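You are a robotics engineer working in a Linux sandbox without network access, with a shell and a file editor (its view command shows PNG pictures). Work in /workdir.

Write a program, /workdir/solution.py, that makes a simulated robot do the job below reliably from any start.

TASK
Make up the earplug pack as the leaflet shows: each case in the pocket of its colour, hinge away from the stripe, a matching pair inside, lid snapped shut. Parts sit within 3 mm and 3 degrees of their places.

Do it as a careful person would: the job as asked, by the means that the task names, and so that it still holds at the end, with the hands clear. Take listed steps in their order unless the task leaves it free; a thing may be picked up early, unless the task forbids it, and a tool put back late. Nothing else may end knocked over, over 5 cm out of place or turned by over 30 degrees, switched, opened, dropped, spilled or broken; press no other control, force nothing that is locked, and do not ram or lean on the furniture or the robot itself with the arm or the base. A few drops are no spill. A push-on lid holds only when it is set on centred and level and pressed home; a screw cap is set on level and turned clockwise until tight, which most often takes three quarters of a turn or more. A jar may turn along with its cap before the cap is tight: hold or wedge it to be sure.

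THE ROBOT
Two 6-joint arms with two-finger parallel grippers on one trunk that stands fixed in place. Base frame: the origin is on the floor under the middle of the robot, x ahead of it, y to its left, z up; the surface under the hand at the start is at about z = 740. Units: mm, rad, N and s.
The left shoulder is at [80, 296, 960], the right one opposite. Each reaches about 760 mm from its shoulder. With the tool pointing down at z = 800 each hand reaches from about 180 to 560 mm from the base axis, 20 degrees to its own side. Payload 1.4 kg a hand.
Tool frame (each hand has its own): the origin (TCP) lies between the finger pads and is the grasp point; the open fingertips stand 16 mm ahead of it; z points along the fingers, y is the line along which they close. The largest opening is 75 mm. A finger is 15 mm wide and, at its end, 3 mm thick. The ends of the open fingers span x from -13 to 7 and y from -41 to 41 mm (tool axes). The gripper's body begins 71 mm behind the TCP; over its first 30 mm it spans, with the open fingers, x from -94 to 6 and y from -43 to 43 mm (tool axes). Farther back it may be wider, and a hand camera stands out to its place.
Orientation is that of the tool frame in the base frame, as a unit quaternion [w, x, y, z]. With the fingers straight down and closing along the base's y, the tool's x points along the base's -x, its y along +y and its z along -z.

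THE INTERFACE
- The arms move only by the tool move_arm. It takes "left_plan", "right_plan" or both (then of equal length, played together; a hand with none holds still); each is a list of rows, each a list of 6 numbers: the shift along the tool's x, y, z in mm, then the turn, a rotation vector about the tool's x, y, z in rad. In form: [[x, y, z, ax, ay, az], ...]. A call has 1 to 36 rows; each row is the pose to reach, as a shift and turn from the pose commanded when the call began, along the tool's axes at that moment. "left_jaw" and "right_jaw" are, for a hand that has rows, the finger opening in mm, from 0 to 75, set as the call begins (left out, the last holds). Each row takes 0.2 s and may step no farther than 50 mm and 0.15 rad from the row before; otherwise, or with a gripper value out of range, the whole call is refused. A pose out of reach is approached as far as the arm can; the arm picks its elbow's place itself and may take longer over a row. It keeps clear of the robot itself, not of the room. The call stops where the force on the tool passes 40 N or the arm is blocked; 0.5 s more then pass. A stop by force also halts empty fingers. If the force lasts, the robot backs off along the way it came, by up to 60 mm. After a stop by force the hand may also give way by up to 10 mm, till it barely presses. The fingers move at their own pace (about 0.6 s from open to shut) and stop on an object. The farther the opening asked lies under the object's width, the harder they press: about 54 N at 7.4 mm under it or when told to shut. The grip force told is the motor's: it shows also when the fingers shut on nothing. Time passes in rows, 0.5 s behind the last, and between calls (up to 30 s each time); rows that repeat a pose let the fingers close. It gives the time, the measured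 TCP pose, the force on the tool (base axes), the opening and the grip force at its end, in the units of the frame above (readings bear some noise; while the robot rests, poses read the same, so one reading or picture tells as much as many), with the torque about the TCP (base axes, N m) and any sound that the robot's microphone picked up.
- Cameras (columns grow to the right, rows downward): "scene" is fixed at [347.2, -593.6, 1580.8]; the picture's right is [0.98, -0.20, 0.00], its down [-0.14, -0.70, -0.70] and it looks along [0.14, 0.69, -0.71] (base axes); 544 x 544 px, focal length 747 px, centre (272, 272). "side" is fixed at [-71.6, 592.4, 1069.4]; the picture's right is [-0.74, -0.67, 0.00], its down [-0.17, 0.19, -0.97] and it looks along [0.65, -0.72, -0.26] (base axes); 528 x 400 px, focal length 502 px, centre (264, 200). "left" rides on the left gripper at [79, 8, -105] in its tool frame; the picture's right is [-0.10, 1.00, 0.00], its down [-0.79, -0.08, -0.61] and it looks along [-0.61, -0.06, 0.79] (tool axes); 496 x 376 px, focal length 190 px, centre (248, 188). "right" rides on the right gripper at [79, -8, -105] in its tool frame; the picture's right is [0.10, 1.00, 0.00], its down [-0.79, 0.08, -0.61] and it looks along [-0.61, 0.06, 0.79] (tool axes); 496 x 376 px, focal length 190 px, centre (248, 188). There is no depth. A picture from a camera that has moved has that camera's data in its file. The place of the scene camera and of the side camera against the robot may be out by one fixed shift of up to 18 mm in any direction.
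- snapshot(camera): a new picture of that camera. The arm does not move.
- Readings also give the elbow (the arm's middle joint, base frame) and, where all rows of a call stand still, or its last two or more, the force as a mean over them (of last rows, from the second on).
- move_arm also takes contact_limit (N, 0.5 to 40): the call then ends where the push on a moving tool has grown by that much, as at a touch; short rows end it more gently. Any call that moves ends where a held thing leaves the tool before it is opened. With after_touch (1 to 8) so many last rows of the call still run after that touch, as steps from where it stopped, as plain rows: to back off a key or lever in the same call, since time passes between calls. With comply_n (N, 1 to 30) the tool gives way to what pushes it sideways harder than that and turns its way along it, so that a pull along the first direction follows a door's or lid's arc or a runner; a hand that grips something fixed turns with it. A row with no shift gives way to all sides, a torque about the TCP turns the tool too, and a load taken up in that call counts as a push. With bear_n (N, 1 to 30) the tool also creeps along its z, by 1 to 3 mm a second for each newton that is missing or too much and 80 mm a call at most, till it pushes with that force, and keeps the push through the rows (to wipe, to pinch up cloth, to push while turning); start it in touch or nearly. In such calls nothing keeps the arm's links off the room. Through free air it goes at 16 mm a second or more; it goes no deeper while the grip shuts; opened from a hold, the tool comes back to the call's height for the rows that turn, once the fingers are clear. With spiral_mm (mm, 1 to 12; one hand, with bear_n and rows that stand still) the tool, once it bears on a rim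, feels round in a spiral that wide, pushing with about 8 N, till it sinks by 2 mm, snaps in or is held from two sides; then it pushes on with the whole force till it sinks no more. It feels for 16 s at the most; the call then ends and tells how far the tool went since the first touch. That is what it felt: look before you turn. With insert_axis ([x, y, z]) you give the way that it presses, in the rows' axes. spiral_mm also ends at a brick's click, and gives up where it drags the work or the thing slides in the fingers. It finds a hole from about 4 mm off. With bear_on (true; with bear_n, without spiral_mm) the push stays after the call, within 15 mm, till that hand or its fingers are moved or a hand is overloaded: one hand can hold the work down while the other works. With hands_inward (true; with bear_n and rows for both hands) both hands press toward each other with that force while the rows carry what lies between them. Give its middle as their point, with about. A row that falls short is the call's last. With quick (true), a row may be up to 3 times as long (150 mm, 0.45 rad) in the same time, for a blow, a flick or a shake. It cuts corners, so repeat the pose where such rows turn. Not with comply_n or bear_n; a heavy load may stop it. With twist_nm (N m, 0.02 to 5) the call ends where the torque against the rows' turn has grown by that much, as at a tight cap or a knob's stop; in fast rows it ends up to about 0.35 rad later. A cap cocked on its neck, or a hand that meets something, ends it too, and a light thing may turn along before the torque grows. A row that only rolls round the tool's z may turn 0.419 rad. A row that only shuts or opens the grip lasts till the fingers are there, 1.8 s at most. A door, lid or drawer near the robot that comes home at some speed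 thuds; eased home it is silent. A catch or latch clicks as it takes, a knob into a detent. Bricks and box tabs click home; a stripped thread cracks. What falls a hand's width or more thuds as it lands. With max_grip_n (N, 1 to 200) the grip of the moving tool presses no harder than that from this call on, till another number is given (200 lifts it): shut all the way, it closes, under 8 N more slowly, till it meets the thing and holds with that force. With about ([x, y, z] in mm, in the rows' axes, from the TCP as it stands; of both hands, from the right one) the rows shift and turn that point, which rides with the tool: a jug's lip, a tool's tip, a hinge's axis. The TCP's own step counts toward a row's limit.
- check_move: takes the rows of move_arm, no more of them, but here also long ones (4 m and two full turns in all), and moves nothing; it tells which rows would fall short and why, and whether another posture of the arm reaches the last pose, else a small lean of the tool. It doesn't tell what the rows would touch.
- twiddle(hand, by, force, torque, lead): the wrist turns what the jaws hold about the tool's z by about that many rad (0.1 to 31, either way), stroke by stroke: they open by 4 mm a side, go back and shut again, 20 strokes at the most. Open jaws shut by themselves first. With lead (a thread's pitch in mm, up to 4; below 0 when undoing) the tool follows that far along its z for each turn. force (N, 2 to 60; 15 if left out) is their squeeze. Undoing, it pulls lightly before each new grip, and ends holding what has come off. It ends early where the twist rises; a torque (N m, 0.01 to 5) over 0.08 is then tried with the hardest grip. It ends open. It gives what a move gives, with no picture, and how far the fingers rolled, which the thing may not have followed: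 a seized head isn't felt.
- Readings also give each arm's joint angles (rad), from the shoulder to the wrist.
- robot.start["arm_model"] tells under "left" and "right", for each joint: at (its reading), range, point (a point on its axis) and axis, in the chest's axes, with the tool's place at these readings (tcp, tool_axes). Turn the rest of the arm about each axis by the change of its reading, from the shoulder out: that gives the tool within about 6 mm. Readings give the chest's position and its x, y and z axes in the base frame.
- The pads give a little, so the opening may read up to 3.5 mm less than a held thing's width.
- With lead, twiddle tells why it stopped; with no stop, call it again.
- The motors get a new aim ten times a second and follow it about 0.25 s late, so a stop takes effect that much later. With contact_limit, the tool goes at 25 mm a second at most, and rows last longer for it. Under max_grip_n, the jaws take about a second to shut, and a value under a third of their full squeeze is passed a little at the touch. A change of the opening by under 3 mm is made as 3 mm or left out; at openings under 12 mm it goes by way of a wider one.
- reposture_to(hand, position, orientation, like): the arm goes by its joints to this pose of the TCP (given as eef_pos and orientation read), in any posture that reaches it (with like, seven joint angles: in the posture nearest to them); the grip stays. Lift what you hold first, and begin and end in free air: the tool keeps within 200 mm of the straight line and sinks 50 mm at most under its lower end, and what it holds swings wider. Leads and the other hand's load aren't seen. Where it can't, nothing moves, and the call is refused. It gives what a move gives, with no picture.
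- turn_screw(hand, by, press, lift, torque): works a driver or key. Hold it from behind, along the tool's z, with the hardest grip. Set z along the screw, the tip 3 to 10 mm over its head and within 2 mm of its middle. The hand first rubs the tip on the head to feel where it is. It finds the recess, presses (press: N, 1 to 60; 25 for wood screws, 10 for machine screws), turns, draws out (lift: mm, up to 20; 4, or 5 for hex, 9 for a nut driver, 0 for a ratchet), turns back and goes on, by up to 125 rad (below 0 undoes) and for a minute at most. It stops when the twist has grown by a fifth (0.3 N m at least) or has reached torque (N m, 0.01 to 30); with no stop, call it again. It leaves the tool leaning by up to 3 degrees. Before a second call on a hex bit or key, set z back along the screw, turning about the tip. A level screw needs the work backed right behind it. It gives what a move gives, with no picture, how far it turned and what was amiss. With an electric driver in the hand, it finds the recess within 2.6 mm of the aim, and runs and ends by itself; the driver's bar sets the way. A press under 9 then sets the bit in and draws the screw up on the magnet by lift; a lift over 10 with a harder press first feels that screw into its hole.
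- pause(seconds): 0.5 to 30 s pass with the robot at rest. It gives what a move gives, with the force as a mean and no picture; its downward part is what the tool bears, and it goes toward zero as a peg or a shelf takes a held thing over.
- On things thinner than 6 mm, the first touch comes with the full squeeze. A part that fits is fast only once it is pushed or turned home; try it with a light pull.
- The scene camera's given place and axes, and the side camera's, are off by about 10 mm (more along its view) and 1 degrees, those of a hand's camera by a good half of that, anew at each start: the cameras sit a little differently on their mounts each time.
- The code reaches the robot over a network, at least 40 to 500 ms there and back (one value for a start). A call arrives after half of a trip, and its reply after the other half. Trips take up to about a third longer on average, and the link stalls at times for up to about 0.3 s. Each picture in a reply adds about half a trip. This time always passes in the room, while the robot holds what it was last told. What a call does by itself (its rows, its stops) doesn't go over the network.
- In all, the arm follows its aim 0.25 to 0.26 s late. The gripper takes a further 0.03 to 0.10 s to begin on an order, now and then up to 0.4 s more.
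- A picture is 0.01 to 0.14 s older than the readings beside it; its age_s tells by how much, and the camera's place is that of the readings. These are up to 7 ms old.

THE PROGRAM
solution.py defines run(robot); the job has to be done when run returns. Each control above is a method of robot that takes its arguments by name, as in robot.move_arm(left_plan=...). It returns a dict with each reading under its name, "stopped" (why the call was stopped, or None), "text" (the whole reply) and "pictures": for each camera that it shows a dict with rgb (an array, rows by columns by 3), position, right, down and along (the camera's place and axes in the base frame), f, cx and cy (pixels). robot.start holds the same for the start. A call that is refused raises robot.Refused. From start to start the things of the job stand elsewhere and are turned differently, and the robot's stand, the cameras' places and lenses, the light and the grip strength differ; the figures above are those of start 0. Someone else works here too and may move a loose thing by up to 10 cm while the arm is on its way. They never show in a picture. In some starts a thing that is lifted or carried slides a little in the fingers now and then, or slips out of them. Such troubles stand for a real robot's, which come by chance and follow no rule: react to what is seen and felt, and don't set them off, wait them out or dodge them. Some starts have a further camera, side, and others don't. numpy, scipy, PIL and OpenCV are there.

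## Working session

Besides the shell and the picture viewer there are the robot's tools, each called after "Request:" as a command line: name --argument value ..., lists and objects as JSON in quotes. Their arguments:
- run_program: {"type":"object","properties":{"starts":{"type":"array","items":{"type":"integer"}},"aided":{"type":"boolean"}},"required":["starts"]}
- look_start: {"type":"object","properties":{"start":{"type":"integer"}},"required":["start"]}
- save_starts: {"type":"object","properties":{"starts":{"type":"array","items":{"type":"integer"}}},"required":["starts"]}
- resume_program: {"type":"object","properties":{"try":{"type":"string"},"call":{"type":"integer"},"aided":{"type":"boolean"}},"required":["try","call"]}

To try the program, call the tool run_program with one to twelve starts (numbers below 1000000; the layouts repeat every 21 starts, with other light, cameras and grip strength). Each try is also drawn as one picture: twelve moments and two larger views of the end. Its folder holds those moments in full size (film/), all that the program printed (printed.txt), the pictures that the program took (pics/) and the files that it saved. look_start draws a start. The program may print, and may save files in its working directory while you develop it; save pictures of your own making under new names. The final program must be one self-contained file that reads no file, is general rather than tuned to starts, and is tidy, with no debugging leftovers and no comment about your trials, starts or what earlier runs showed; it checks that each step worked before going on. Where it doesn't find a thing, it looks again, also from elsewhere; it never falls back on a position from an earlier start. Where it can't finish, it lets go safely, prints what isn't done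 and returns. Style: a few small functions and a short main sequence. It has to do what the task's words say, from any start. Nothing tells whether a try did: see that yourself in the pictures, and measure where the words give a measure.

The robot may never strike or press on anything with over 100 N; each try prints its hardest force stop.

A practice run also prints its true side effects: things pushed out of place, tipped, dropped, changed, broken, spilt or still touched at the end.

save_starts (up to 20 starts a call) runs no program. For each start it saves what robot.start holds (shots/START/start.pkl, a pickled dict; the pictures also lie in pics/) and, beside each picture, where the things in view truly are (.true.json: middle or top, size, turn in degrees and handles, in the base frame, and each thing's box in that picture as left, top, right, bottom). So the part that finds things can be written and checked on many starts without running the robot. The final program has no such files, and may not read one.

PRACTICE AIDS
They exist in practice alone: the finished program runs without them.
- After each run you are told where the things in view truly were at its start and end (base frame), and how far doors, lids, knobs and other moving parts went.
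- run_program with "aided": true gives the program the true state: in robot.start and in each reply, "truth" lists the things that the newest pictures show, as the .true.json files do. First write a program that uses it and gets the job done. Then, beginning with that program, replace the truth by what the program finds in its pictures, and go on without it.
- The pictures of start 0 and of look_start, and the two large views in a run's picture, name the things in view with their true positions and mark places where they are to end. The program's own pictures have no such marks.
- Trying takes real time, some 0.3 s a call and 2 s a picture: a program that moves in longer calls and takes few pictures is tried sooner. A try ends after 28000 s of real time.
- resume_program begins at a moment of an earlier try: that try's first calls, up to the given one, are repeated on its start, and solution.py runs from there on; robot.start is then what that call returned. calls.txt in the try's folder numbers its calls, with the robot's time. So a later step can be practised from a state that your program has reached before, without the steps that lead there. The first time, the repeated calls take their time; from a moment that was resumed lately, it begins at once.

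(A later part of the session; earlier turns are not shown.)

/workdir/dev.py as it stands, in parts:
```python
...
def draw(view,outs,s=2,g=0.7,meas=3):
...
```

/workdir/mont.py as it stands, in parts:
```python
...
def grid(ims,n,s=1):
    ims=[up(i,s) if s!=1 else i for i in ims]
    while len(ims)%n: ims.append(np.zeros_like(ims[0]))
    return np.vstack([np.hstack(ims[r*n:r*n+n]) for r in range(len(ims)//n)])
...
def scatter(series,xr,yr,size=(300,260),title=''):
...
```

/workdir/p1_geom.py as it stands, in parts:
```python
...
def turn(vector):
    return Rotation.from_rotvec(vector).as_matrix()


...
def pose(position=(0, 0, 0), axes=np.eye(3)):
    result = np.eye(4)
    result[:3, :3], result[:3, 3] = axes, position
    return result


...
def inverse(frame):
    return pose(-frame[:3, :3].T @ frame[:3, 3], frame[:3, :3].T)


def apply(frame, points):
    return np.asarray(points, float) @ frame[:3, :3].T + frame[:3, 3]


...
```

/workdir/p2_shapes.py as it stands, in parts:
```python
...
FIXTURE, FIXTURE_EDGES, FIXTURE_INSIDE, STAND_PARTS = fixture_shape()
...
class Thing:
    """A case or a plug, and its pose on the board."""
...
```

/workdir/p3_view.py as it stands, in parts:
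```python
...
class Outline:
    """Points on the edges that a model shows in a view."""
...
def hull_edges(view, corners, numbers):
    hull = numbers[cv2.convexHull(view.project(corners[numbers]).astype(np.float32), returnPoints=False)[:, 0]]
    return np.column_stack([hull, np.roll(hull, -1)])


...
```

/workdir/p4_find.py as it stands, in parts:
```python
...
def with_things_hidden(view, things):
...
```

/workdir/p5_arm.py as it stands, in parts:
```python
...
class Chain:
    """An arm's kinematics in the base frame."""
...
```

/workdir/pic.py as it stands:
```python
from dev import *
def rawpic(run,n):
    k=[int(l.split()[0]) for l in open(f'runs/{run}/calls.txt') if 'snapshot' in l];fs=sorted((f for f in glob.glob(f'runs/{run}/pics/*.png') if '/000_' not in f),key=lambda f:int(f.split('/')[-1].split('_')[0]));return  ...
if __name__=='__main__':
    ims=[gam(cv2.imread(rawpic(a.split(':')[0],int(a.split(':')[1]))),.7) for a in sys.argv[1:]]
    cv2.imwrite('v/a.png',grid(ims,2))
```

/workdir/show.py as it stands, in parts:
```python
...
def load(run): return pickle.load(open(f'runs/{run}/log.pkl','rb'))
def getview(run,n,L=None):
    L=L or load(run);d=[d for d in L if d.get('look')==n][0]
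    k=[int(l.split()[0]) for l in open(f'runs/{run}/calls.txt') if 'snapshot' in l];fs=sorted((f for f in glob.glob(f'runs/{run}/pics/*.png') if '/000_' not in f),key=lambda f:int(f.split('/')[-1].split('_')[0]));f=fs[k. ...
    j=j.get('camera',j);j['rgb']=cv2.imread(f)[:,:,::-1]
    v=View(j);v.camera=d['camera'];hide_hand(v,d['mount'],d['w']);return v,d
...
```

View /workdir/runs/024_start20/film.png

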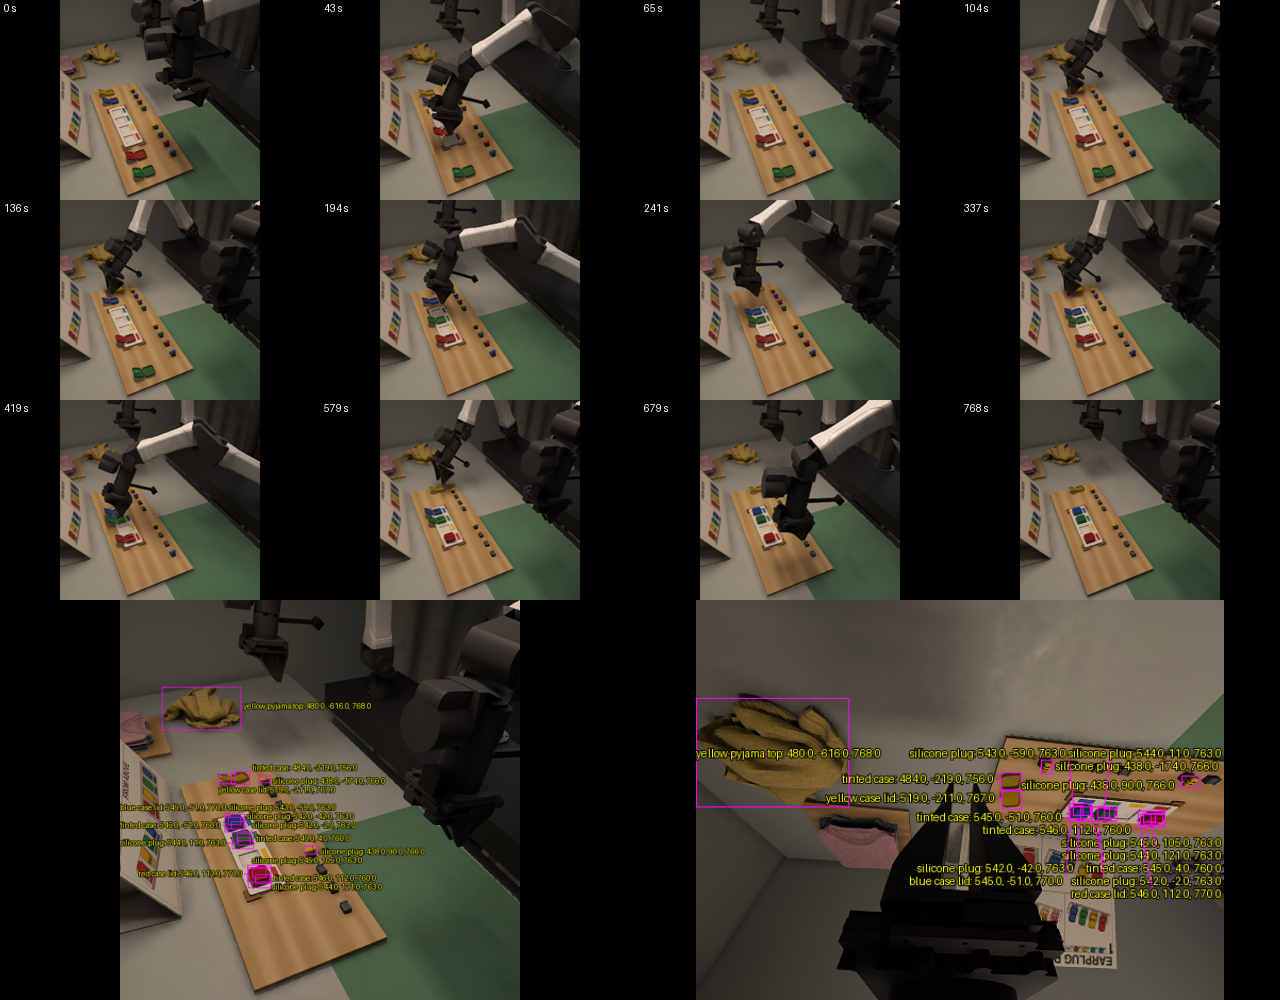

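```bash
cd /workdir && rm -f v/a.png && python pic.py 024_start20:16 024_start20:39 024_start20:41 024_start20:47 024_start20:49 024_start20:51 && sed -n 80,130p runs/024_start20/log.txt | cut -c1-170; cat show.py dev.py | head -90
```

```text
  50 r 9r (18.7,-237.3,5.7|r-0.0 p42.9 y5.1) dq[   0  100   14 -123   14   14] miss[-1 -1 -5  3 -2 -2] w47.0 F[-3  0 -1] 
     look failed sh 0.58 chi 1.2 tray[-0.1 -0.2]
TROUBLE in pick the right camera doesn't find the board
SEAT_CASE yellow
  52 r 8r (20.9,-236.3,42.9|r0.1 p43.2 y5.2) dq[   0 -102  -21  122    0    0] miss[ 0 -3  5  3  2  0] w47.0 F[0 1 0] 
  53 r 16r (-44.2,-159.8,140.0|r0.1 p12.0 y-0.1) dq[ 166  125 -807 1238  -12  281] miss[ 1 -2  8 -4  2 -1] w44.0 F[-1 -1  0] 
  55 r 3r (-44.2,-159.8,140.0|r0.1 p12.0 y-0.1) dq[0 0 0 0 0 0] miss[0 0 0 0 0 0] w75.0 F[-2  0  0] 
  mount share 0.95 [ 0.   0.1 -0.2][0. 0. 0.]
  57 look (-44.0,-161.2,140.1|r0.0 p12.1 y-0.3) jump[3.1 1.6 1.4] sh 0.94 chi 0.2 tray[-0.1 -0.2] c0.3
PICK right yellow case (-3.0,0.0,5.9|r0.0 p43.0 y-0.0)
  58 r 15r (18.8,-237.2,40.3|r-0.0 p42.9 y5.4) dq[ -166  -124   813 -1239     7  -287] miss[ 0 -1 -6  7  3  4] w47.0 F[0 0 1] 
  59 look (20.3,-235.7,40.9|r0.3 p43.0 y6.0) jump[1.5 1.6 0.6] sh 0.90 chi 1.2 tray[-0.2 -0.2] c0.7
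       yellow case (22.6,-238.1,-0.0|r-0.0 p-0.0 y2.8) d[-0.4 -1.2 -0. ] lid 147 sh 0.21 ov 0.58 
  60 r 9r (18.9,-238.8,6.4|r0.1 p42.8 y2.8) dq[   9   94   19 -107   47   44] miss[ 2  0  0 -4  3 -1] w47.0 F[3 0 0] 
     look failed sh 0.60 chi 1.2 tray[-0.2 -0.3]
TROUBLE in pick the right camera doesn't find the board
SEAT_CASE yellow
  62 r 8r (17.8,-238.8,41.4|r0.1 p42.8 y2.8) dq[ -1 -99 -21 120  -1  -1] miss[-1  2 -7  6 -1 -1] w47.0 F[1 1 1] 
  63 r 15r (-45.0,-160.5,140.4|r-0.0 p12.1 y-0.1) dq[ 160  130 -818 1231  -49  244] miss[ 1  3  1 -3 -1 -1] w44.0 F[-1  0  0] 
  65 r 3r (-45.0,-160.5,140.4|r-0.0 p12.1 y-0.1) dq[0 0 0 0 0 0] miss[0 0 0 0 0 0] w75.0 F[-3 -1 -1] 
  mount share 0.95 [-0.  -0.1  0. ][-0.  0. -0.]
  67 look (-44.2,-162.0,140.4|r0.0 p12.2 y-0.3) jump[-4.1  2.8  0.7] sh 0.92 chi 0.5 tray[-0.2 -0.3] c0.5
PICK right yellow case (-3.0,0.0,5.9|r0.0 p43.0 y-0.0)
  68 r 15r (20.5,-238.7,41.4|r-0.1 p42.9 y2.9) dq[ -154  -126   815 -1234    55  -254] miss[ 2 -4  5 -3  2  3] w47.0 F[0 0 1] 
  69 look (18.5,-238.2,40.7|r-0.6 p42.8 y3.2) jump[-2.1  0.5 -0.7] sh 0.90 chi 2.0 tray[-0.2 -0.3] c0.8
       yellow case (22.7,-239.0,-0.0|r-0.0 p-0.0 y2.4) d[ 0.  -0.9  0. ] lid 147 sh 0.24 ov 0.58 
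  70 r 9r (19.7,-240.5,5.0|r-0.1 p43.0 y2.4) dq[  -4   96   21 -121   -1   13] miss[ 3 -5 -2  8  1  3] w47.0 F[-1  0  0] 
     look failed sh 0.61 chi 0.5 tray[-0.2 -0.3]
TROUBLE in pick the right camera doesn't find the board
SEAT_CASE yellow
  72 r 8r (20.8,-241.1,41.0|r-0.0 p43.1 y2.3) dq[   0 -104  -21  125    0    0] miss[ 2 -5  2  5  0  0] w47.0 F[2 1 1] 
  73 r 15r (-38.2,-163.3,138.9|r-0.2 p11.8 y2.7) dq[ 156  152 -860 1253  -63  186] miss[ 0  4 -7 -1 -4 -5] w44.0 F[-1  0  0] 
  75 r 3r (-38.2,-163.3,138.9|r-0.2 p11.8 y2.7) dq[0 0 0 0 0 0] miss[0 0 0 0 0 0] w75.0 F[2 2 1] 
  mount share 0.96 [-0. -0.  0.][ 0.  0. -0.]
  77 look (-37.3,-164.1,140.1|r-0.1 p12.1 y2.3) jump[ 0.1 -1.8  1.5] sh 0.91 chi 0.2 tray[-0.2 -0.3] c0.4
PICK right yellow case (-3.0,0.0,5.9|r0.0 p43.0 y-0.0)
  78 r 15r (18.1,-237.4,40.3|r0.0 p42.6 y2.6) dq[ -151  -146   847 -1244    52  -193] miss[-4 -3  1 -6  0 -1] w47.0 F[2 1 0] 
  79 look (18.7,-236.5,39.1|r0.0 p42.4 y3.1) jump[ 0.5  0.9 -1.1] sh 0.90 chi 1.6 tray[-0.3 -0.3] c0.4
       yellow case (23.3,-238.9,-0.0|r-0.0 p-0.0 y5.5) d[0.6 0.1 0. ] lid 147 sh 0.23 ov 0.56 
  80 r 9r (20.8,-239.5,6.9|r0.0 p43.0 y5.6) dq[ -15   89   31 -135  -37  -44] miss[ 2 -1  1  1  3  3] w47.0 F[ 1  1 -1] 
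     look failed sh 0.56 chi 0.8 tray[-0.2 -0.4]
TROUBLE in pick the right camera doesn't find the board
SEAT_CASE yellow
  82 r 8r (20.2,-239.7,42.4|r-0.0 p43.3 y5.5) dq[ -1 -98 -21 120   0   0] miss[-1  4 -7  8 -2  0] w47.0 F[-2 -1  0] 
  83 r 16r (-40.2,-154.7,140.7|r0.1 p12.0 y0.1) dq[ 181  158 -866 1265   -4  300] miss[ 0  1  5 -5  2  2] w44.0 F[-4 -1 -2] 
  85 r 3r (-39.7,-155.5,141.6|r0.2 p12.1 y-0.0) dq[0 0 0 0 0 0] miss[2 2 0 0 0 0] w75.0 F[-2  0  0] 
  mount share 0.97 [-0.1 -0.1  0. ][-0.  0. -0.]
  87 look (-39.8,-156.4,141.6|r0.1 p12.2 y-0.1) jump[-2.8  4.5 -0.7] sh 0.93 chi 0.6 tray[-0.2 -0.4] c0.6
PICK right yellow case (-3.0,0.0,5.9|r0.0 p38.0 y-0.0)
  88 r 14r (20.8,-238.6,43.1|r-0.3 p38.1 y5.5) dq[ -181  -123   756 -1095    -2  -299] miss[-3  1  4 -4 -6  1] w47.0 F[ 0  1 -1] 
  89 look (20.4,-238.7,42.9|r-0.4 p38.0 y5.8) jump[-0.4 -0.  -0.3] sh 0.93 chi 1.1 tray[-0.3 -0.3] c0.6
from dev import *
def load(run): return pickle.load(open(f'runs/{run}/log.pkl','rb'))
def getview(run,n,L=None):
    L=L or load(run);d=[d for d in L if d.get('look')==n][0]
    k=[int(l.split()[0]) for l in open(f'runs/{run}/calls.txt') if 'snapshot' in l];fs=sorted((f for f in glob.glob(f'runs/{run}/pics/*.png') if '/000_' not in f),key=lambda f:int(f.split('/')[-1].split('_')[0]));f=fs[k.index(n)];j=json.load(open(f[:-4]+'.json'))
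    j=j.get('camera',j);j['rgb']=cv2.imread(f)[:,:,::-1]
    v=View(j);v.camera=d['camera'];hide_hand(v,d['mount'],d['w']);return v,d
def crop(run,n,half=(62,50),s=4,things=None,over=True,g=.7):
    L=load(run);v,d=getview(run,n,L)
    T=things or [Thing(*e['thing']) for e in L if e.get('fit')==n][-1:]
    O=[body_outline(v,apply(inverse(v.camera)@t.pose,t.corners()),t.parts(),t.colour+' tint',CASE_LINES if t.kind=='case' else []) for t in T]
    c=v.pixels(T[0].pose[:3,3]+[10*(T[0].kind=='case'),0,10*(T[0].kind=='case')] if T else d['tips'][:3,3])
    c=np.clip(c,half,np.array([496,376])-half).astype(int)
    im=draw(v,O if over else [],s=s,g=g)[s*(c[1]-half[1]):s*(c[1]+half[1]),s*(c[0]-half[0]):s*(c[0]+half[0])].copy()
    cv2.putText(im,str(n),(3,14),0,.5,(255,255,255));return im
if __name__=='__main__':
    a=sys.argv;o={k:eval(v) for k,v in (x.split('=') for x in a[3:])};n=o.pop('n',3)
    cv2.imwrite('v/a.png',grid([crop(a[1],int(k),**o) for k in a[2].split(',')],n))
import pickle,json,glob,time,os,sys
for _f in ('p1_geom','p2_shapes','p3_view','p4_find'): exec(compile(open(f'/workdir/{_f}.py').read(),_f+'.py','exec'))
from mont import up,gam,grid,scatter
np.set_printoptions(precision=2,suppress=True,linewidth=200)
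def qm(q): return Rotation.from_quat([q[1],q[2],q[3],q[0]]).as_matrix()
def handpics(run):
    L=pickle.load(open(f'runs/{run}/log.pkl','rb'))
    return [dict(tag=d['tag'],side=c,pic=p,read=pose(*d['read']),jaw=d['jaw'],q=d['q'],run=run) for d in L[1:] for c,p in d.get('pictures',{}).items() if c in('left','right') and 'read' in d]
def startpics(i):
    s=pickle.load(open(f'shots/{i}/start.pkl','rb'))
    return [dict(tag='s',side=c,pic=s['pictures'][c],read=pose(s[c+'_eef_pos'],qm(s[c+'_orientation'])),jaw=s[c+'_gripper_width'],run=i) for c in('left','right')]
def boardy(i):
    ys=[t['centre'][1] for f in glob.glob(f'shots/{i%21}/pics/*.true.json') for t in json.load(open(f))['things'] if t['name']=='tinted case']
    return (min(ys)+max(ys))/2
def draw(view,outs,s=2,g=0.7,meas=3):
    im=gam(up(view.rgb[:,:,::-1].astype(np.uint8),s),g).copy()
    for o in outs:
        if len(o.pixels)==0: continue
        gap,tr=find_edges(view,o.pixels,o.normals,o.inside,meas)
        for p,n,d,t in zip(o.pixels,o.normals,gap,tr):
            c=(0,255,0) if t>0.3 and abs(d)<1 else (0,0,255) if t>0.3 else (255,0,255)
            a=((p+0.5)*s-0.5)
            if s>=4: cv2.circle(im,tuple(np.round(a).astype(int).tolist()),1,c,-1)
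            else: im[int(np.clip(round(a[1]),0,im.shape[0]-1)),int(np.clip(round(a[0]),0,im.shape[1]-1))]=c
    return im
def ortho(view,xr,yr,z,s):
    X,Y=np.meshgrid(np.arange(xr[1],xr[0],-1/s),np.arange(yr[1],yr[0],-1/s),indexing='ij')
    return sample(view.rgb,view.pixels(np.stack([X,Y,0*X+z],-1)),cv2.INTER_CUBIC).clip(0,255)
def rect(x0,x1,y0,y1,z,n=(1,1)):
    c=np.array([[x0,y0,z],[x0,y1,z],[x1,y1,z],[x1,y0,z]],float)
    return np.vstack([np.linspace(c[i],c[(i+1)%4],n[i%2],endpoint=False) for i in range(4)])
def rrect(hx,hy,r,z,n=4):
    out=[]
    for k,(sx,sy) in enumerate([(-1,-1),(-1,1),(1,1),(1,-1)]):
        a=np.radians(270-90*k-np.linspace(0,90,n))
        out.append(np.c_[sx*(hx-r)+r*np.cos(a),sy*(hy-r)+r*np.sin(a),np.full(n,z)])
    return np.vstack(out)
def ba(items,g0,gs,iters=(3,2,2,2),names=None):
    """items: list of dict(models=[(view,corners(x,g),outline(c))], x, spread)"""
    g=np.array(g0,float);gs=np.array(gs,float);G=len(g)
    for reach in iters:
        lin=[]
        for it in items:
            A=[];B=[];D=[];T=[]
            for v,cor,ol in it['models']:
                o=ol(cor(it['x'],g))
                if len(o.pixels)<4: continue
                d,t=find_edges(v,o.pixels,o.normals,o.inside,reach)
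                sp=np.array(it['spread'],float)
                A.append(np.array([((o.place(cor(it['x']+e,g))-o.pixels)*o.normals).sum(1) for e in np.diag(sp*.01)]).reshape(len(sp),len(d)).T/(sp*.01))
                B.append(np.array([((o.place(cor(it['x'],g+e))-o.pixels)*o.normals).sum(1) for e in np.diag(gs*.01)]).T/(gs*.01))
                D.append(d);T.append(t)
            lin.append((np.vstack(A),np.vstack(B),np.concatenate(D),np.concatenate(T)) if D else None)
        dg=np.zeros(G);dx=[np.zeros(len(it['x'])) for it in items]
        for wid in (4,2,1,1):
            S=np.diag(gs**-2.);r=-(g-g0)/gs**2;keep=[];res=[]
            for it,l,x in zip(items,lin,dx):
                if l is None: keep.append(None);continue
                A,B,d,t=l;m=d-A@x-B@dg;w=t/(1+(m/(.5*wid))**2)**2;sp=np.array(it['spread'],float)
                Hi=np.linalg.inv(A.T*w@A+np.diag(sp**-2.));C=A.T*w@B;b=A.T*w@d-it['x']/sp**2
                S+=B.T*w@B-C.T@Hi@C;r+=B.T*w@d-C.T@Hi@b;keep.append((Hi,C,b));res.append(m[t>.3])
            dg=np.linalg.solve(S,r);dx=[k[0]@(k[2]-k[1]@dg) if k else x for k,x in zip(keep,dx)]
        g+=dg
        for it,x in zip(items,dx): it['x']=it['x']+x
    res=np.concatenate(res);sd=np.sqrt(np.diag(np.linalg.inv(S)))
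    print('median |res|',np.median(abs(res)),'inl',np.mean(abs(res)<1),len(res))
    print(' '.join(f'{n}={a:.2f}({b:.2f})' for n,a,b in zip(names or range(G),g,sd)))
    return g
```

View /workdir/v/a.png

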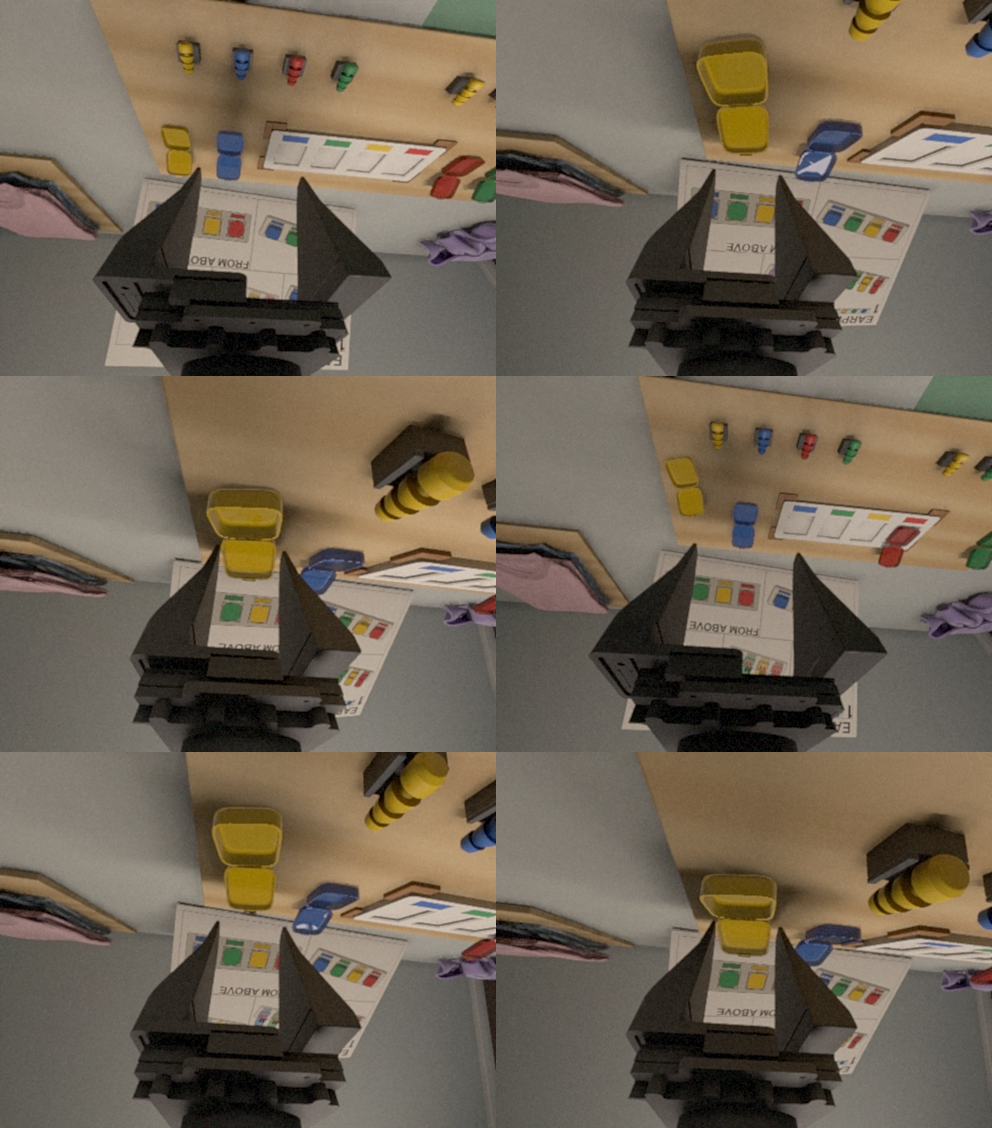

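```bash
cd /workdir && cat > t27.py <<'E'
import re,glob,collections,numpy as np
S=collections.defaultdict(list)
for f in glob.glob('runs/02[134]_start*/log.txt'):
    st=None;k=0
    for l in open(f):
        m=re.match(r'([A-Z_]+) ',l)
        if m: st=m[1];k=0
        m=re.match(r' +(\w+) (case|plug) \(.* sh (\S+) ov (\S+)',l)
        if m and st in('PICK','PUT'):
            if '024' in f and m[1]=='yellow': continue
            S[st,m[2],m[1],min(k,1)].append((float(m[3]),float(m[4])));k+=1
for k in sorted(S):
    a=np.array(S[k]);print(k,len(a),'sh',np.percentile(a[:,0],[0,10,50]).round(2),'ov',np.percentile(a[:,1],[0,10,50]).round(2))
E
python t27.py; grep -n "blue plug isn't" -B14 runs/024_start20/log.txt | cut -c1-170; grep -n "yellow case has moved" -B8 runs/024_start20/log.txt | cut -c1-170
```

```text
('PICK', 'case', 'blue', 0) 8 sh [0.81 0.83 0.87] ov [0.75 0.78 0.82]
('PICK', 'case', 'blue', 1) 26 sh [0.69 0.75 0.81] ov [0.7  0.74 0.78]
('PICK', 'case', 'green', 0) 16 sh [0.17 0.18 0.74] ov [0.35 0.67 0.76]
('PICK', 'case', 'green', 1) 67 sh [0.18 0.31 0.47] ov [0.45 0.54 0.64]
('PICK', 'case', 'red', 0) 8 sh [0.82 0.83 0.9 ] ov [0.9 0.9 0.9]
('PICK', 'case', 'red', 1) 13 sh [0.72 0.77 0.84] ov [0.88 0.89 0.9 ]
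('PICK', 'case', 'yellow', 0) 8 sh [0.82 0.83 0.9 ] ov [0.66 0.81 0.89]
('PICK', 'case', 'yellow', 1) 13 sh [0.84 0.86 0.9 ] ov [0.79 0.81 0.88]
('PICK', 'plug', 'blue', 0) 19 sh [0.83 0.86 0.96] ov [0.51 0.57 0.65]
('PICK', 'plug', 'blue', 1) 41 sh [0.84 0.91 0.97] ov [0.08 0.39 0.58]
('PICK', 'plug', 'green', 0) 16 sh [0.86 0.88 0.94] ov [0.54 0.56 0.62]
('PICK', 'plug', 'green', 1) 41 sh [0.77 0.89 0.94] ov [0.39 0.49 0.54]
('PICK', 'plug', 'red', 0) 18 sh [0.91 0.94 0.97] ov [0.64 0.67 0.73]
('PICK', 'plug', 'red', 1) 38 sh [0.85 0.89 0.97] ov [0.48 0.54 0.66]
('PICK', 'plug', 'yellow', 0) 19 sh [0.72 0.78 0.97] ov [0.45 0.47 0.63]
('PICK', 'plug', 'yellow', 1) 53 sh [0.62 0.68 0.93] ov [0.41 0.47 0.59]
('PUT', 'case', 'blue', 0) 8 sh [0.79 0.81 0.86] ov [0.67 0.68 0.76]
('PUT', 'case', 'blue', 1) 22 sh [0.71 0.75 0.81] ov [0.75 0.77 0.8 ]
('PUT', 'case', 'green', 0) 9 sh [0.43 0.73 0.85] ov [0.68 0.7  0.73]
('PUT', 'case', 'green', 1) 32 sh [0.36 0.75 0.86] ov [0.68 0.69 0.72]
('PUT', 'case', 'red', 0) 8 sh [0.78 0.79 0.88] ov [0.79 0.8  0.82]
('PUT', 'case', 'red', 1) 21 sh [0.78 0.81 0.83] ov [0.66 0.7  0.74]
('PUT', 'case', 'yellow', 0) 8 sh [0.79 0.8  0.84] ov [0.72 0.73 0.78]
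('PUT', 'case', 'yellow', 1) 24 sh [0.71 0.75 0.83] ov [0.54 0.57 0.66]
('PUT', 'plug', 'blue', 0) 17 sh [0.12 0.28 0.55] ov [0.31 0.35 0.43]
('PUT', 'plug', 'blue', 1) 2 sh [0.8  0.81 0.85] ov [0.43 0.44 0.49]
('PUT', 'plug', 'green', 0) 16 sh [0.14 0.5  0.58] ov [0.12 0.26 0.4 ]
('PUT', 'plug', 'red', 0) 18 sh [0.36 0.57 0.68] ov [0.36 0.42 0.5 ]
('PUT', 'plug', 'red', 1) 2 sh [0.81 0.82 0.86] ov [0.59 0.6  0.62]
('PUT', 'plug', 'yellow', 0) 23 sh [0.36 0.44 0.61] ov [0.32 0.42 0.54]
('PUT', 'plug', 'yellow', 1) 10 sh [0.53 0.64 0.74] ov [0.57 0.6  0.62]
390- 271 look (50.5,-28.4,54.3|r-0.1 p28.2 y0.0) jump[-0.4  0.3 -0.7] sh 0.97 chi 0.8 tray[0.3 0.1] c1.4
391-  PLUGS [ 9. -5.]
392-CHECKPOINT 271
393-FILL_CASE blue
394-SEAT_CASE blue
395-PICK left blue plug (-8.5,0.0,-0.8|r0.0 p43.0 y-0.0)
396- 272 l 18r (-80.1,203.2,43.7|r-0.1 p43.3 y-1.3) dq[ -353  -894  1771 -1192  -116  -371] miss[-2  6 -2  2  1  1] w21.4 F[-1  0  1] 
397- 274 pause 
398- 276 pause 
399- 277 look (-79.9,201.7,44.2|r-0.3 p43.4 y-1.5) jump[ 0.2 -1.5  0.5] sh 0.77 chi 1.8 tray[0.2 0.1] c1.8
400-       blue plug (-70.7,203.6,14.5|r0.0 p0.0 y0.0) d[ 1.3 -0.3 -0. ] lid 147 sh 0.97 ov 0.63 
401- 278 l 8r (-86.6,205.0,6.3|r0.4 p41.3 y-0.1) dq[   3  125   12 -126   22   20] miss[ -1 -18  -4  -9   1   0] w21.4 F[ 0  1 -2] 
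402- 279 look (-86.6,205.7,6.1|r0.4 p41.1 y0.0) jump[ 0.1  0.7 -0.2] sh 0.73 chi 0.8 tray[0.2 0.1] c1.5
403-       blue plug (-69.0,203.3,14.5|r0.0 p-0.0 y-0.8) d[ 1.7 -0.3 -0. ] lid 147 sh 0.87 ov 0.08 
404:TROUBLE in pick the blue plug isn't where it was
316-FILL_CASE yellow
317-SEAT_CASE yellow
318-PICK right yellow case (-3.0,0.0,5.9|r0.0 p43.0 y-0.0)
319- 217 r 8r (53.2,-221.3,41.6|r-2.2 p52.6 y16.7) dq[   0 -102   -7  109    0    0] miss[ 0 -1 -6 13  0  0] w47.2 F[-2  1  0] 
320- 218 r 8r (52.4,-220.9,41.5|r0.2 p42.9 y19.3) dq[ -17   34 -208  345  -54  -23] miss[ 1  3 -7  1  6  1] w47.2 F[-3 -1  0] 
321- 219 look (52.4,-221.9,40.7|r0.2 p42.8 y19.2) jump[-0.  -1.  -0.8] sh 0.83 chi 0.7 tray[0.1 0.1] c1.1
322-       yellow case (55.1,-220.0,-0.0|r-0.0 p0.0 y14.9) d[-1.9  0.1  0. ] lid 147 sh 0.08 ov 0.30 
323-       spot yellow case (-27.3,-248.0,0.0|r-0.0 p-0.0 y10.6) 0.82
324:TROUBLE in pick the yellow case has moved
```

```bash
cd /workdir && for r in runs/02[134]_start*; do echo $r $(grep -A12 "PICK .* green case" $r/log.txt | grep "green case (.* sh" | awk '{print $(NF>14?0:0)}' | sed 's/.*sh \([0-9.]*\) ov \([0-9.]*\).*/\1,\2/' | head -8); done; grep -A16 "PICK .* green case" runs/021_start3/log.txt | cut -c1-170 | head -30
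```

```text
runs/021_start0 0.90,0.83 0.84,0.82 0.43,0.68
runs/021_start1 0.93,0.80 0.92,0.80 0.89,0.81 0.93,0.81
runs/021_start3 0.93,0.84 0.85,0.80 0.81,0.81 0.84,0.81
runs/021_start4 0.87,0.85 0.85,0.84 0.86,0.83 0.87,0.83 0.66,0.74 0.81,0.70 0.85,0.73
runs/021_start7 0.83,0.82 0.88,0.78 0.87,0.80
runs/021_start8 0.88,0.83 0.90,0.80 0.91,0.81
runs/023_start9 0.92,0.80 0.85,0.79 0.88,0.78 0.18,0.73 0.42,0.61 0.41,0.65 0.48,0.63 0.31,0.67
runs/024_start20 0.88,0.79 0.86,0.76 0.86,0.77
PICK left green case (-3.0,0.0,5.9|r0.0 p30.0 y-0.0)
  63 l 17r (22.2,235.0,40.7|r0.1 p29.9 y-0.8) dq[-512 -327  662 -452 -228 -475] miss[-1 -4  1  2 -1  2] w46.4 F[1 0 0] 
  64 look (21.9,233.4,40.7|r-0.1 p30.0 y-0.9) jump[-0.3 -1.6  0. ] sh 0.90 chi 1.3 tray[-0.  -0.1]
       green case (25.1,235.1,0.0|r-0.0 p0.0 y-0.9) d[ 0.  -0.3  0. ] lid 147 sh 0.93 ov 0.84 TRUE [ 25.  235.   -0.2] t0 y0
  65 l 9r (19.5,235.8,4.0|r-0.0 p29.6 y-0.8) dq[  -3   72   30 -103    1   -3] miss[ 1 -3 -7  2  1  0] w46.4 F[0 0 0] 
  66 look (19.7,235.4,3.6|r0.0 p29.6 y-0.9) jump[ 0.1 -0.4 -0.4] sh 0.88 chi 1.3 tray[-0.1 -0.1]
       green case (24.9,235.1,0.0|r-0.0 p0.0 y-0.7) d[-0.2  0.   0. ] lid 147 sh 0.85 ov 0.80 TRUE [ 25.  235.   -0.2] t0 y0
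  67 l 6r (23.1,235.2,4.8|r-0.0 p30.4 y-0.9) dq[  0   0   0 -17   0   0] miss[ 0  0  0 -3  0  0] w46.4 F[2 1 0] 
  68 look (23.0,235.2,4.8|r-0.0 p30.4 y-0.9) jump[-0.1 -0.   0. ] sh 0.88 chi 0.9 tray[-0.  -0.2]
       green case (24.8,234.9,0.0|r-0.0 p-0.0 y-0.3) d[-0.  -0.2  0. ] lid 147 sh 0.81 ov 0.81 TRUE [ 25.  235.   -0.2] t0 y0
  69 l 6r (23.0,235.1,4.8|r-0.1 p30.4 y-0.8) dq[0 0 0 0 0 6] miss[0 0 0 0 0 4] w46.4 F[-1  0  0] 
  70 look (23.0,235.0,4.8|r-0.1 p30.4 y-0.8) jump[-0. -0.  0.] sh 0.88 chi 0.7 tray[ 0.  -0.2]
       green case (24.9,234.9,0.0|r-0.0 p-0.0 y-0.3) d[ 0.1 -0.   0. ] lid 147 sh 0.84 ov 0.81 TRUE [ 25.  235.   -0.2] t0 y0
  71 l 6r (23.0,235.0,4.8|r-0.1 p30.4 y-0.8) dq[0 0 0 0 0 0] miss[0 0 0 0 0 0] w34.2 F[0 1 0] 
PUT left green case (0.8,0.0,5.1|r0.0 p-30.4 y-0.0)
  72 l 8r (24.5,233.9,44.0|r-0.1 p30.6 y-0.9) dq[  0 -80 -34 113   0   0] miss[-2  1  5 -3  0  0] w34.2 F[0 0 0] 
  73 l 18r (35.9,-29.2,41.7|r-0.6 p31.0 y0.2) dq[ 511  421 -783  427  250  470] miss[ 2 -2  4 -2  2 -3] w34.2 F[-1  1  0] 
```

```bash
cd /workdir && cat > t28.py <<'E'
import pickle,glob,numpy as np
np.set_printoptions(precision=1,suppress=True,linewidth=200)
import matplotlib; matplotlib.use('Agg')
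E
python t28.py 2>&1 | tail -1; cat lead.py | head -30; cat mont.py | head -40; python - <<'E'
import pickle
s=pickle.load(open('/workdir/shots/0/start.pkl','rb'))
print(s['arm_model']['left'])
E
```

```text
ModuleNotFoundError: No module named 'matplotlib'
from dev import *
runs=sys.argv[1:];R=[]
for r in runs:
  for f in glob.glob(f'runs/{r}*/log.pkl'):
    for d in pickle.load(open(f,'rb')):
        if 'cmd' in d and len(d['cmd'])>4 and d['q'][2]>.45 and d['tips'][2,3]>13:
            R.append((d['side'],d['cmd'][-1]-d['q0'],d['cmd'][-2]-d['q'],d['q'],d['cmd'][-2]-d['cmd'][-1],np.hypot(d['tips'][0,3]+450,d['tips'][1,3]+30-300*(1 if d['side']=='left' else -1))))
ims=[]
for j in range(6):
    S=[]
    for side in('left','right'):
        for big in(1,0):
            Q=[r for r in R if r[0]==side and abs(r[4][j])>.004 and (abs(r[1][j])>.02)==big]
            S.append(([r[5] for r in Q],[r[2][j]*1e3 for r in Q]))
    ims.append(scatter(S,(350,650),(-42,42),title=f'J{j+1}',size=(330,300)))
cv2.imwrite('v/a.png',grid(ims,3))
import sys,pickle,cv2,numpy as np
def up(im,s): return cv2.resize(im,None,fx=s,fy=s,interpolation=cv2.INTER_CUBIC)
def gam(im,g=0.7):
    return (255*(im/255.)**g).astype(np.uint8)
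def grid(ims,n,s=1):
    ims=[up(i,s) if s!=1 else i for i in ims]
    while len(ims)%n: ims.append(np.zeros_like(ims[0]))
    return np.vstack([np.hstack(ims[r*n:r*n+n]) for r in range(len(ims)//n)])
def pics(run,cam=None):
    L=pickle.load(open(f'runs/{run}/log.pkl','rb'))
    return [(d,p) for d in L[1:] for c,p in d.get('pictures',{}).items() if cam in(None,c)]
def scatter(series,xr,yr,size=(300,260),title=''):
    W,H=size;im=np.full((H,W,3),255,np.uint8)
    f=lambda x,y:(int((x-xr[0])/(xr[1]-xr[0])*W),int(H-(y-yr[0])/(yr[1]-yr[0])*H))
    for r,ax in((xr,0),(yr,1)):
        st=10**np.floor(np.log10((r[1]-r[0])/3));st*=[1,2,5][int(np.searchsorted([9,18],(r[1]-r[0])/st))]
        for v in np.arange(np.ceil(r[0]/st),r[1]/st)*st:
            c=(120,120,120) if abs(v)<1e-9 else (225,225,225)
            if ax==0: cv2.line(im,f(v,yr[0]),f(v,yr[1]),c);cv2.putText(im,'%g'%v,(f(v,0)[0],H-3),0,0.3,(0,0,0))
            else: cv2.line(im,f(xr[0],v),f(xr[1],v),c);cv2.putText(im,'%g'%v,(1,f(0,v)[1]),0,0.3,(0,0,0))
    for (x,y),c in zip(series,[(255,0,0),(0,0,255),(0,150,0),(200,0,200),(0,160,200),(0,0,0)]*3):
        for a,b in zip(x,y): cv2.circle(im,f(a,b),2,c,-1)
    cv2.putText(im,title,(30,12),0,0.45,(0,0,0));cv2.rectangle(im,(0,0),(W-1,H-1),(0,0,0))
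    return im
{'at': [0.20752, 0.12863, 0.0, 1.75144, 1.25803, 1.58144, 0.19844], 'range': [[-2.58309, 3.01942], [-1.53589, 2.05949], [0.0, 0.0], [0.03491, 3.05433], [-1.53589, 1.53589], [0.03491, 3.10669], [-2.05949, 2.05949]], 'point': [[60.0, 300.0, -40.9], [79.6, 295.9, 0.0], [79.6, 295.9, 0.0], [112.7, 288.9, 261.8], [358.9, 237.1, 244.4], [397.9, 228.9, 170.5], [359.4, 237.4, 135.1]], 'axis': [[0.0, 0.0, -1.0], [0.206, 0.9786, 0.0], [0.0, 0.0, 0.0], [0.206, 0.9786, 0.0], [0.206, 0.9786, 0.0], [0.9786, -0.206, 0.0034], [-0.0055, -0.0096, 0.9999]], 'slides': [False, False, False, False, False, False, False], 'tcp': [316.1, 239.0, 3.9], 'tool_axes': [[-0.9999, 0.009, -0.0054], [0.0089, 0.9999, 0.0097], [0.0055, 0.0096, -0.9999]]}
```

```bash
cd /workdir && cat > t28.py <<'E'
from dev import *
exec(open('p5_arm.py').read())
s=pickle.load(open('shots/0/start.pkl','rb'))
CH={k:Chain(s['arm_model'][k],s['chest position']) for k in('left','right')}
def jp(ch,q):
    frame,P,A=np.eye(4),[],[]
    for axis,point,rot in zip(ch.axes,ch.points,turn(ch.axes*(q-ch.home)[:,None])):
        A.append(frame[:3,:3]@axis);P.append(apply(frame,point));frame=frame@pose(point-rot@point,rot)
    return np.array(P),np.array(A),frame@ch.end
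def data(runs):
  R=[]
  for r in runs:
    for f in sorted(glob.glob(f'runs/{r}*/log.pkl')):
      for d in pickle.load(open(f,'rb')):
        if 'cmd' in d and len(d['cmd'])>4 and d['tips'][2,3]>13 and np.allclose(d['cmd'][-2],d['cmd'][-3]) and abs(d['cmd'][-1]-d['q0']).max()>.002:
            P,A,T=jp(CH[d['side']],d['q'])
            hand=apply(T,[0,0,-110])
            arm=lambda j,p: np.cross(p-P[j],[0,0,-1])@A[j]
            R.append(dict(f=f,side=d['side'],dq=d['cmd'][-1]-d['q0'],fr=d['cmd'][-2]-d['q'],lead=d['cmd'][-2]-d['cmd'][-1],q=d['q'],g=np.array([[arm(j,p) for p in (P[2],P[3],hand)] for j in range(6)]),n=d['n'],v=d['cmd'][-4]-d['cmd'][-5] if len(d['cmd'])>5 else 0*d['q']))
  return R
if __name__=='__main__':
  R=data(['017','021','023','024']);ims=[]
  for j in (1,2,3,0,4,5):
    S=[]
    for big in(1,0):
        Q=[r for r in R if abs(r['lead'][j])>.004 and (abs(r['dq'][j])>.03)==big]
        S.append(([r['g'][j][1 if j in(1,) else 2] if j in(1,2,3,4) else r['g'][1][2] for r in Q],[r['fr'][j]*1e3 for r in Q]))
    xs=np.concatenate([a for a,b in S])
    ims.append(scatter(S,(xs.min()-5,xs.max()+5),(-45,45),title=f'J{j+1}',size=(400,400)))
  cv2.imwrite('v/a.png',grid(ims,3))
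E
rm -f v/a.png; python t28.py
```

```text
(no output)
```

View /workdir/v/a.png

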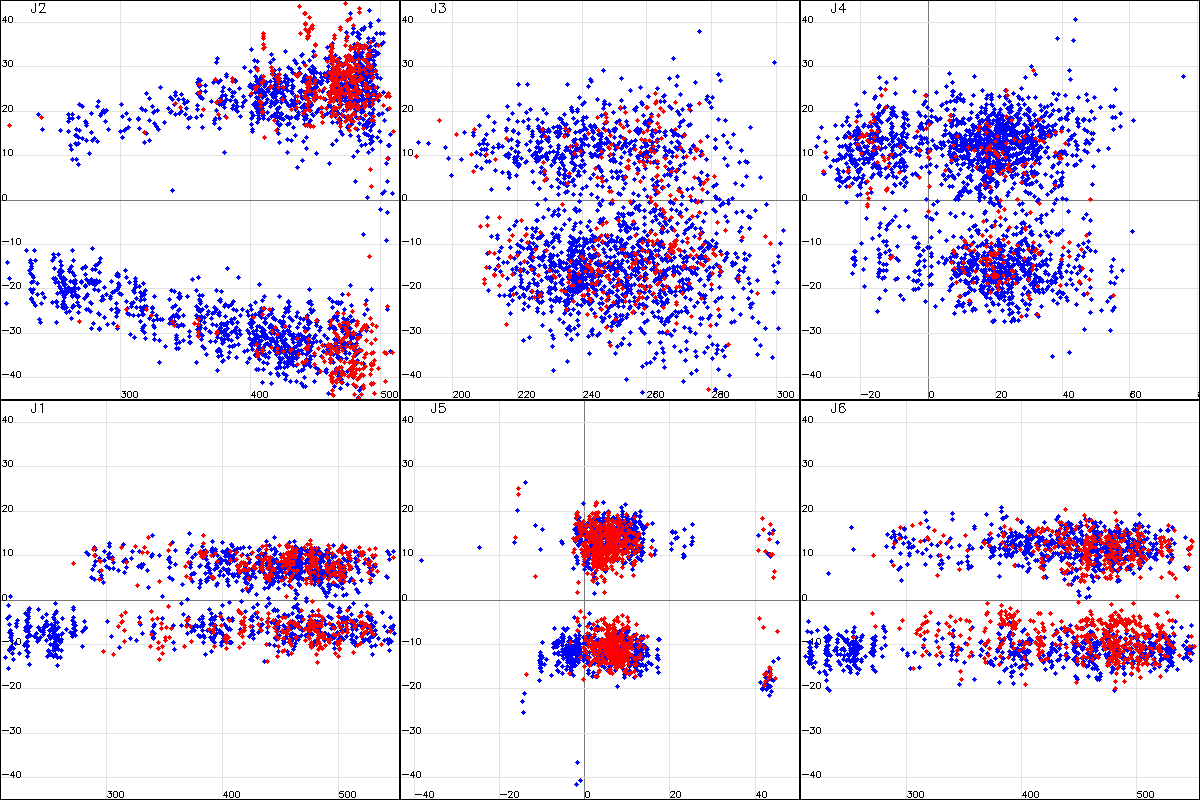

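```bash
cd /workdir && cat > t29.py <<'E'
from t28 import *
R=data(['017','021','023','024'])
for sg in(1,-1):
    Q=[r for r in R if r['lead'][1]*sg>.004 and abs(r['dq'][1])>.03]
    x=np.array([r['g'][1][1] for r in Q]);y=np.array([r['fr'][1]*1e3*sg for r in Q])
    p=np.polyfit(x,y,1);print(sg,p*100,np.std(y-np.polyval(p,x)),np.std(y),'zero at',-p[1]/p[0], 'at 450',np.polyval(p,450))
    for f in sorted({(r['f'],r['side']) for r in Q}):
        k=[(r['f'],r['side'])==f for r in Q];print(round(np.median((y/np.polyval(p,x))[k]),2),end=' ')
    print()
for j in range(6):
  for sg in(1,-1):
    Q=[r for r in R if r['lead'][j]*sg>.004 and abs(r['dq'][j])>.03]
    y=np.array([r['fr'][j]*1e3*sg for r in Q])
    m=[np.mean(y[[(r['f'],r['side'])==f for r in Q]]) for f in sorted({(r['f'],r['side']) for r in Q})]
    print(j,sg,'mean %.1f sd %.1f between %.1f'%(y.mean(),y.std(),np.std(m)))
E
python t29.py
```

```text
1 [  3.38 869.24] 6.4846103003645545 6.7782429659163865 zero at -256.9200033118363 at 450 23.917312677933808
1.09 1.03 0.87 1.05 1.09 0.9 0.82 1.0 1.1 1.13 0.98 1.0 1.11 0.94 0.83 1.03 0.97 0.88 1.01 1.09 1.13 1.05 1.05 0.94 
-1 [  6.37 392.99] 4.449152884293271 6.5089845432209295 zero at -61.6666699225612 at 450 32.60753178723021
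1.07 0.85 1.01 0.97 0.91 1.01 1.02 0.92 1.11 0.95 1.12 1.05 1.0 1.0 1.02 1.04 0.96 1.06 0.98 1.0 0.91 0.95 0.96 1.0 
0 1 mean 7.4 sd 2.7 between 1.7
0 -1 mean 6.8 sd 2.7 between 1.5
1 1 mean 23.5 sd 6.8 between 2.3
1 -1 mean 28.2 sd 6.5 between 2.2
2 1 mean 11.8 sd 7.0 between 2.8
2 -1 mean 15.6 sd 10.8 between 4.3
3 1 mean 12.4 sd 7.0 between 2.2
3 -1 mean 15.2 sd 5.5 between 1.6
4 1 mean 14.0 sd 3.0 between 1.3
4 -1 mean 12.1 sd 3.5 between 1.6
5 1 mean 11.9 sd 3.1 between 1.9
5 -1 mean 11.5 sd 2.7 between 1.3
```

```bash
cd /workdir && cat runs/02[134]*/log.txt | grep -o "look .* sh [0-9.]* chi [0-9.]*" | sed 's/.* sh //' | awk '{s[int($1*20)/20]++; c[int($3)]++} END{for(k in s) print "sh",k,s[k]; for(k in c) print "chi",k,c[k]}' | sort -k1,1 -k2,2n | tr '\n' ';'; cat > t30.py <<'E'
from show import *
from pic import rawpic
run='024_start20';L=load(run)
ims=[]
for n in (277,279):
    v,d=getview(run,n,L)
    v=with_things_hidden(v,[Thing(*c) for c in d['clutter']])
    corners=apply(inverse(v.camera),FIXTURE)
    stands = [hull_edges(v, corners, part)[:, ::-1] for part in STAND_PARTS if corners[part, 2].min() > 20]
    edges = np.vstack([FIXTURE_EDGES] + stands)
    o=Outline(v, corners, edges, np.append(FIXTURE_INSIDE, ["wood"] * (len(edges) - len(FIXTURE_EDGES))))
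    ims.append(draw(v,[o],s=4)[:900:1,300:1700]);
cv2.imwrite('v/a.png',cv2.resize(grid(ims,1),None,fx=.6,fy=.6,interpolation=cv2.INTER_AREA))
E
rm -f v/a.png; python t30.py
```

```text
chi 0 884;chi 1 925;chi 2 108;chi 3 7;chi 4 2;chi 5 1;sh 0 1;sh 0.1 1;sh 0.55 3;sh 0.6 17;sh 0.65 23;sh 0.7 39;sh 0.75 113;sh 0.8 154;sh 0.85 282;sh 0.9 783;sh 0.95 511;
```

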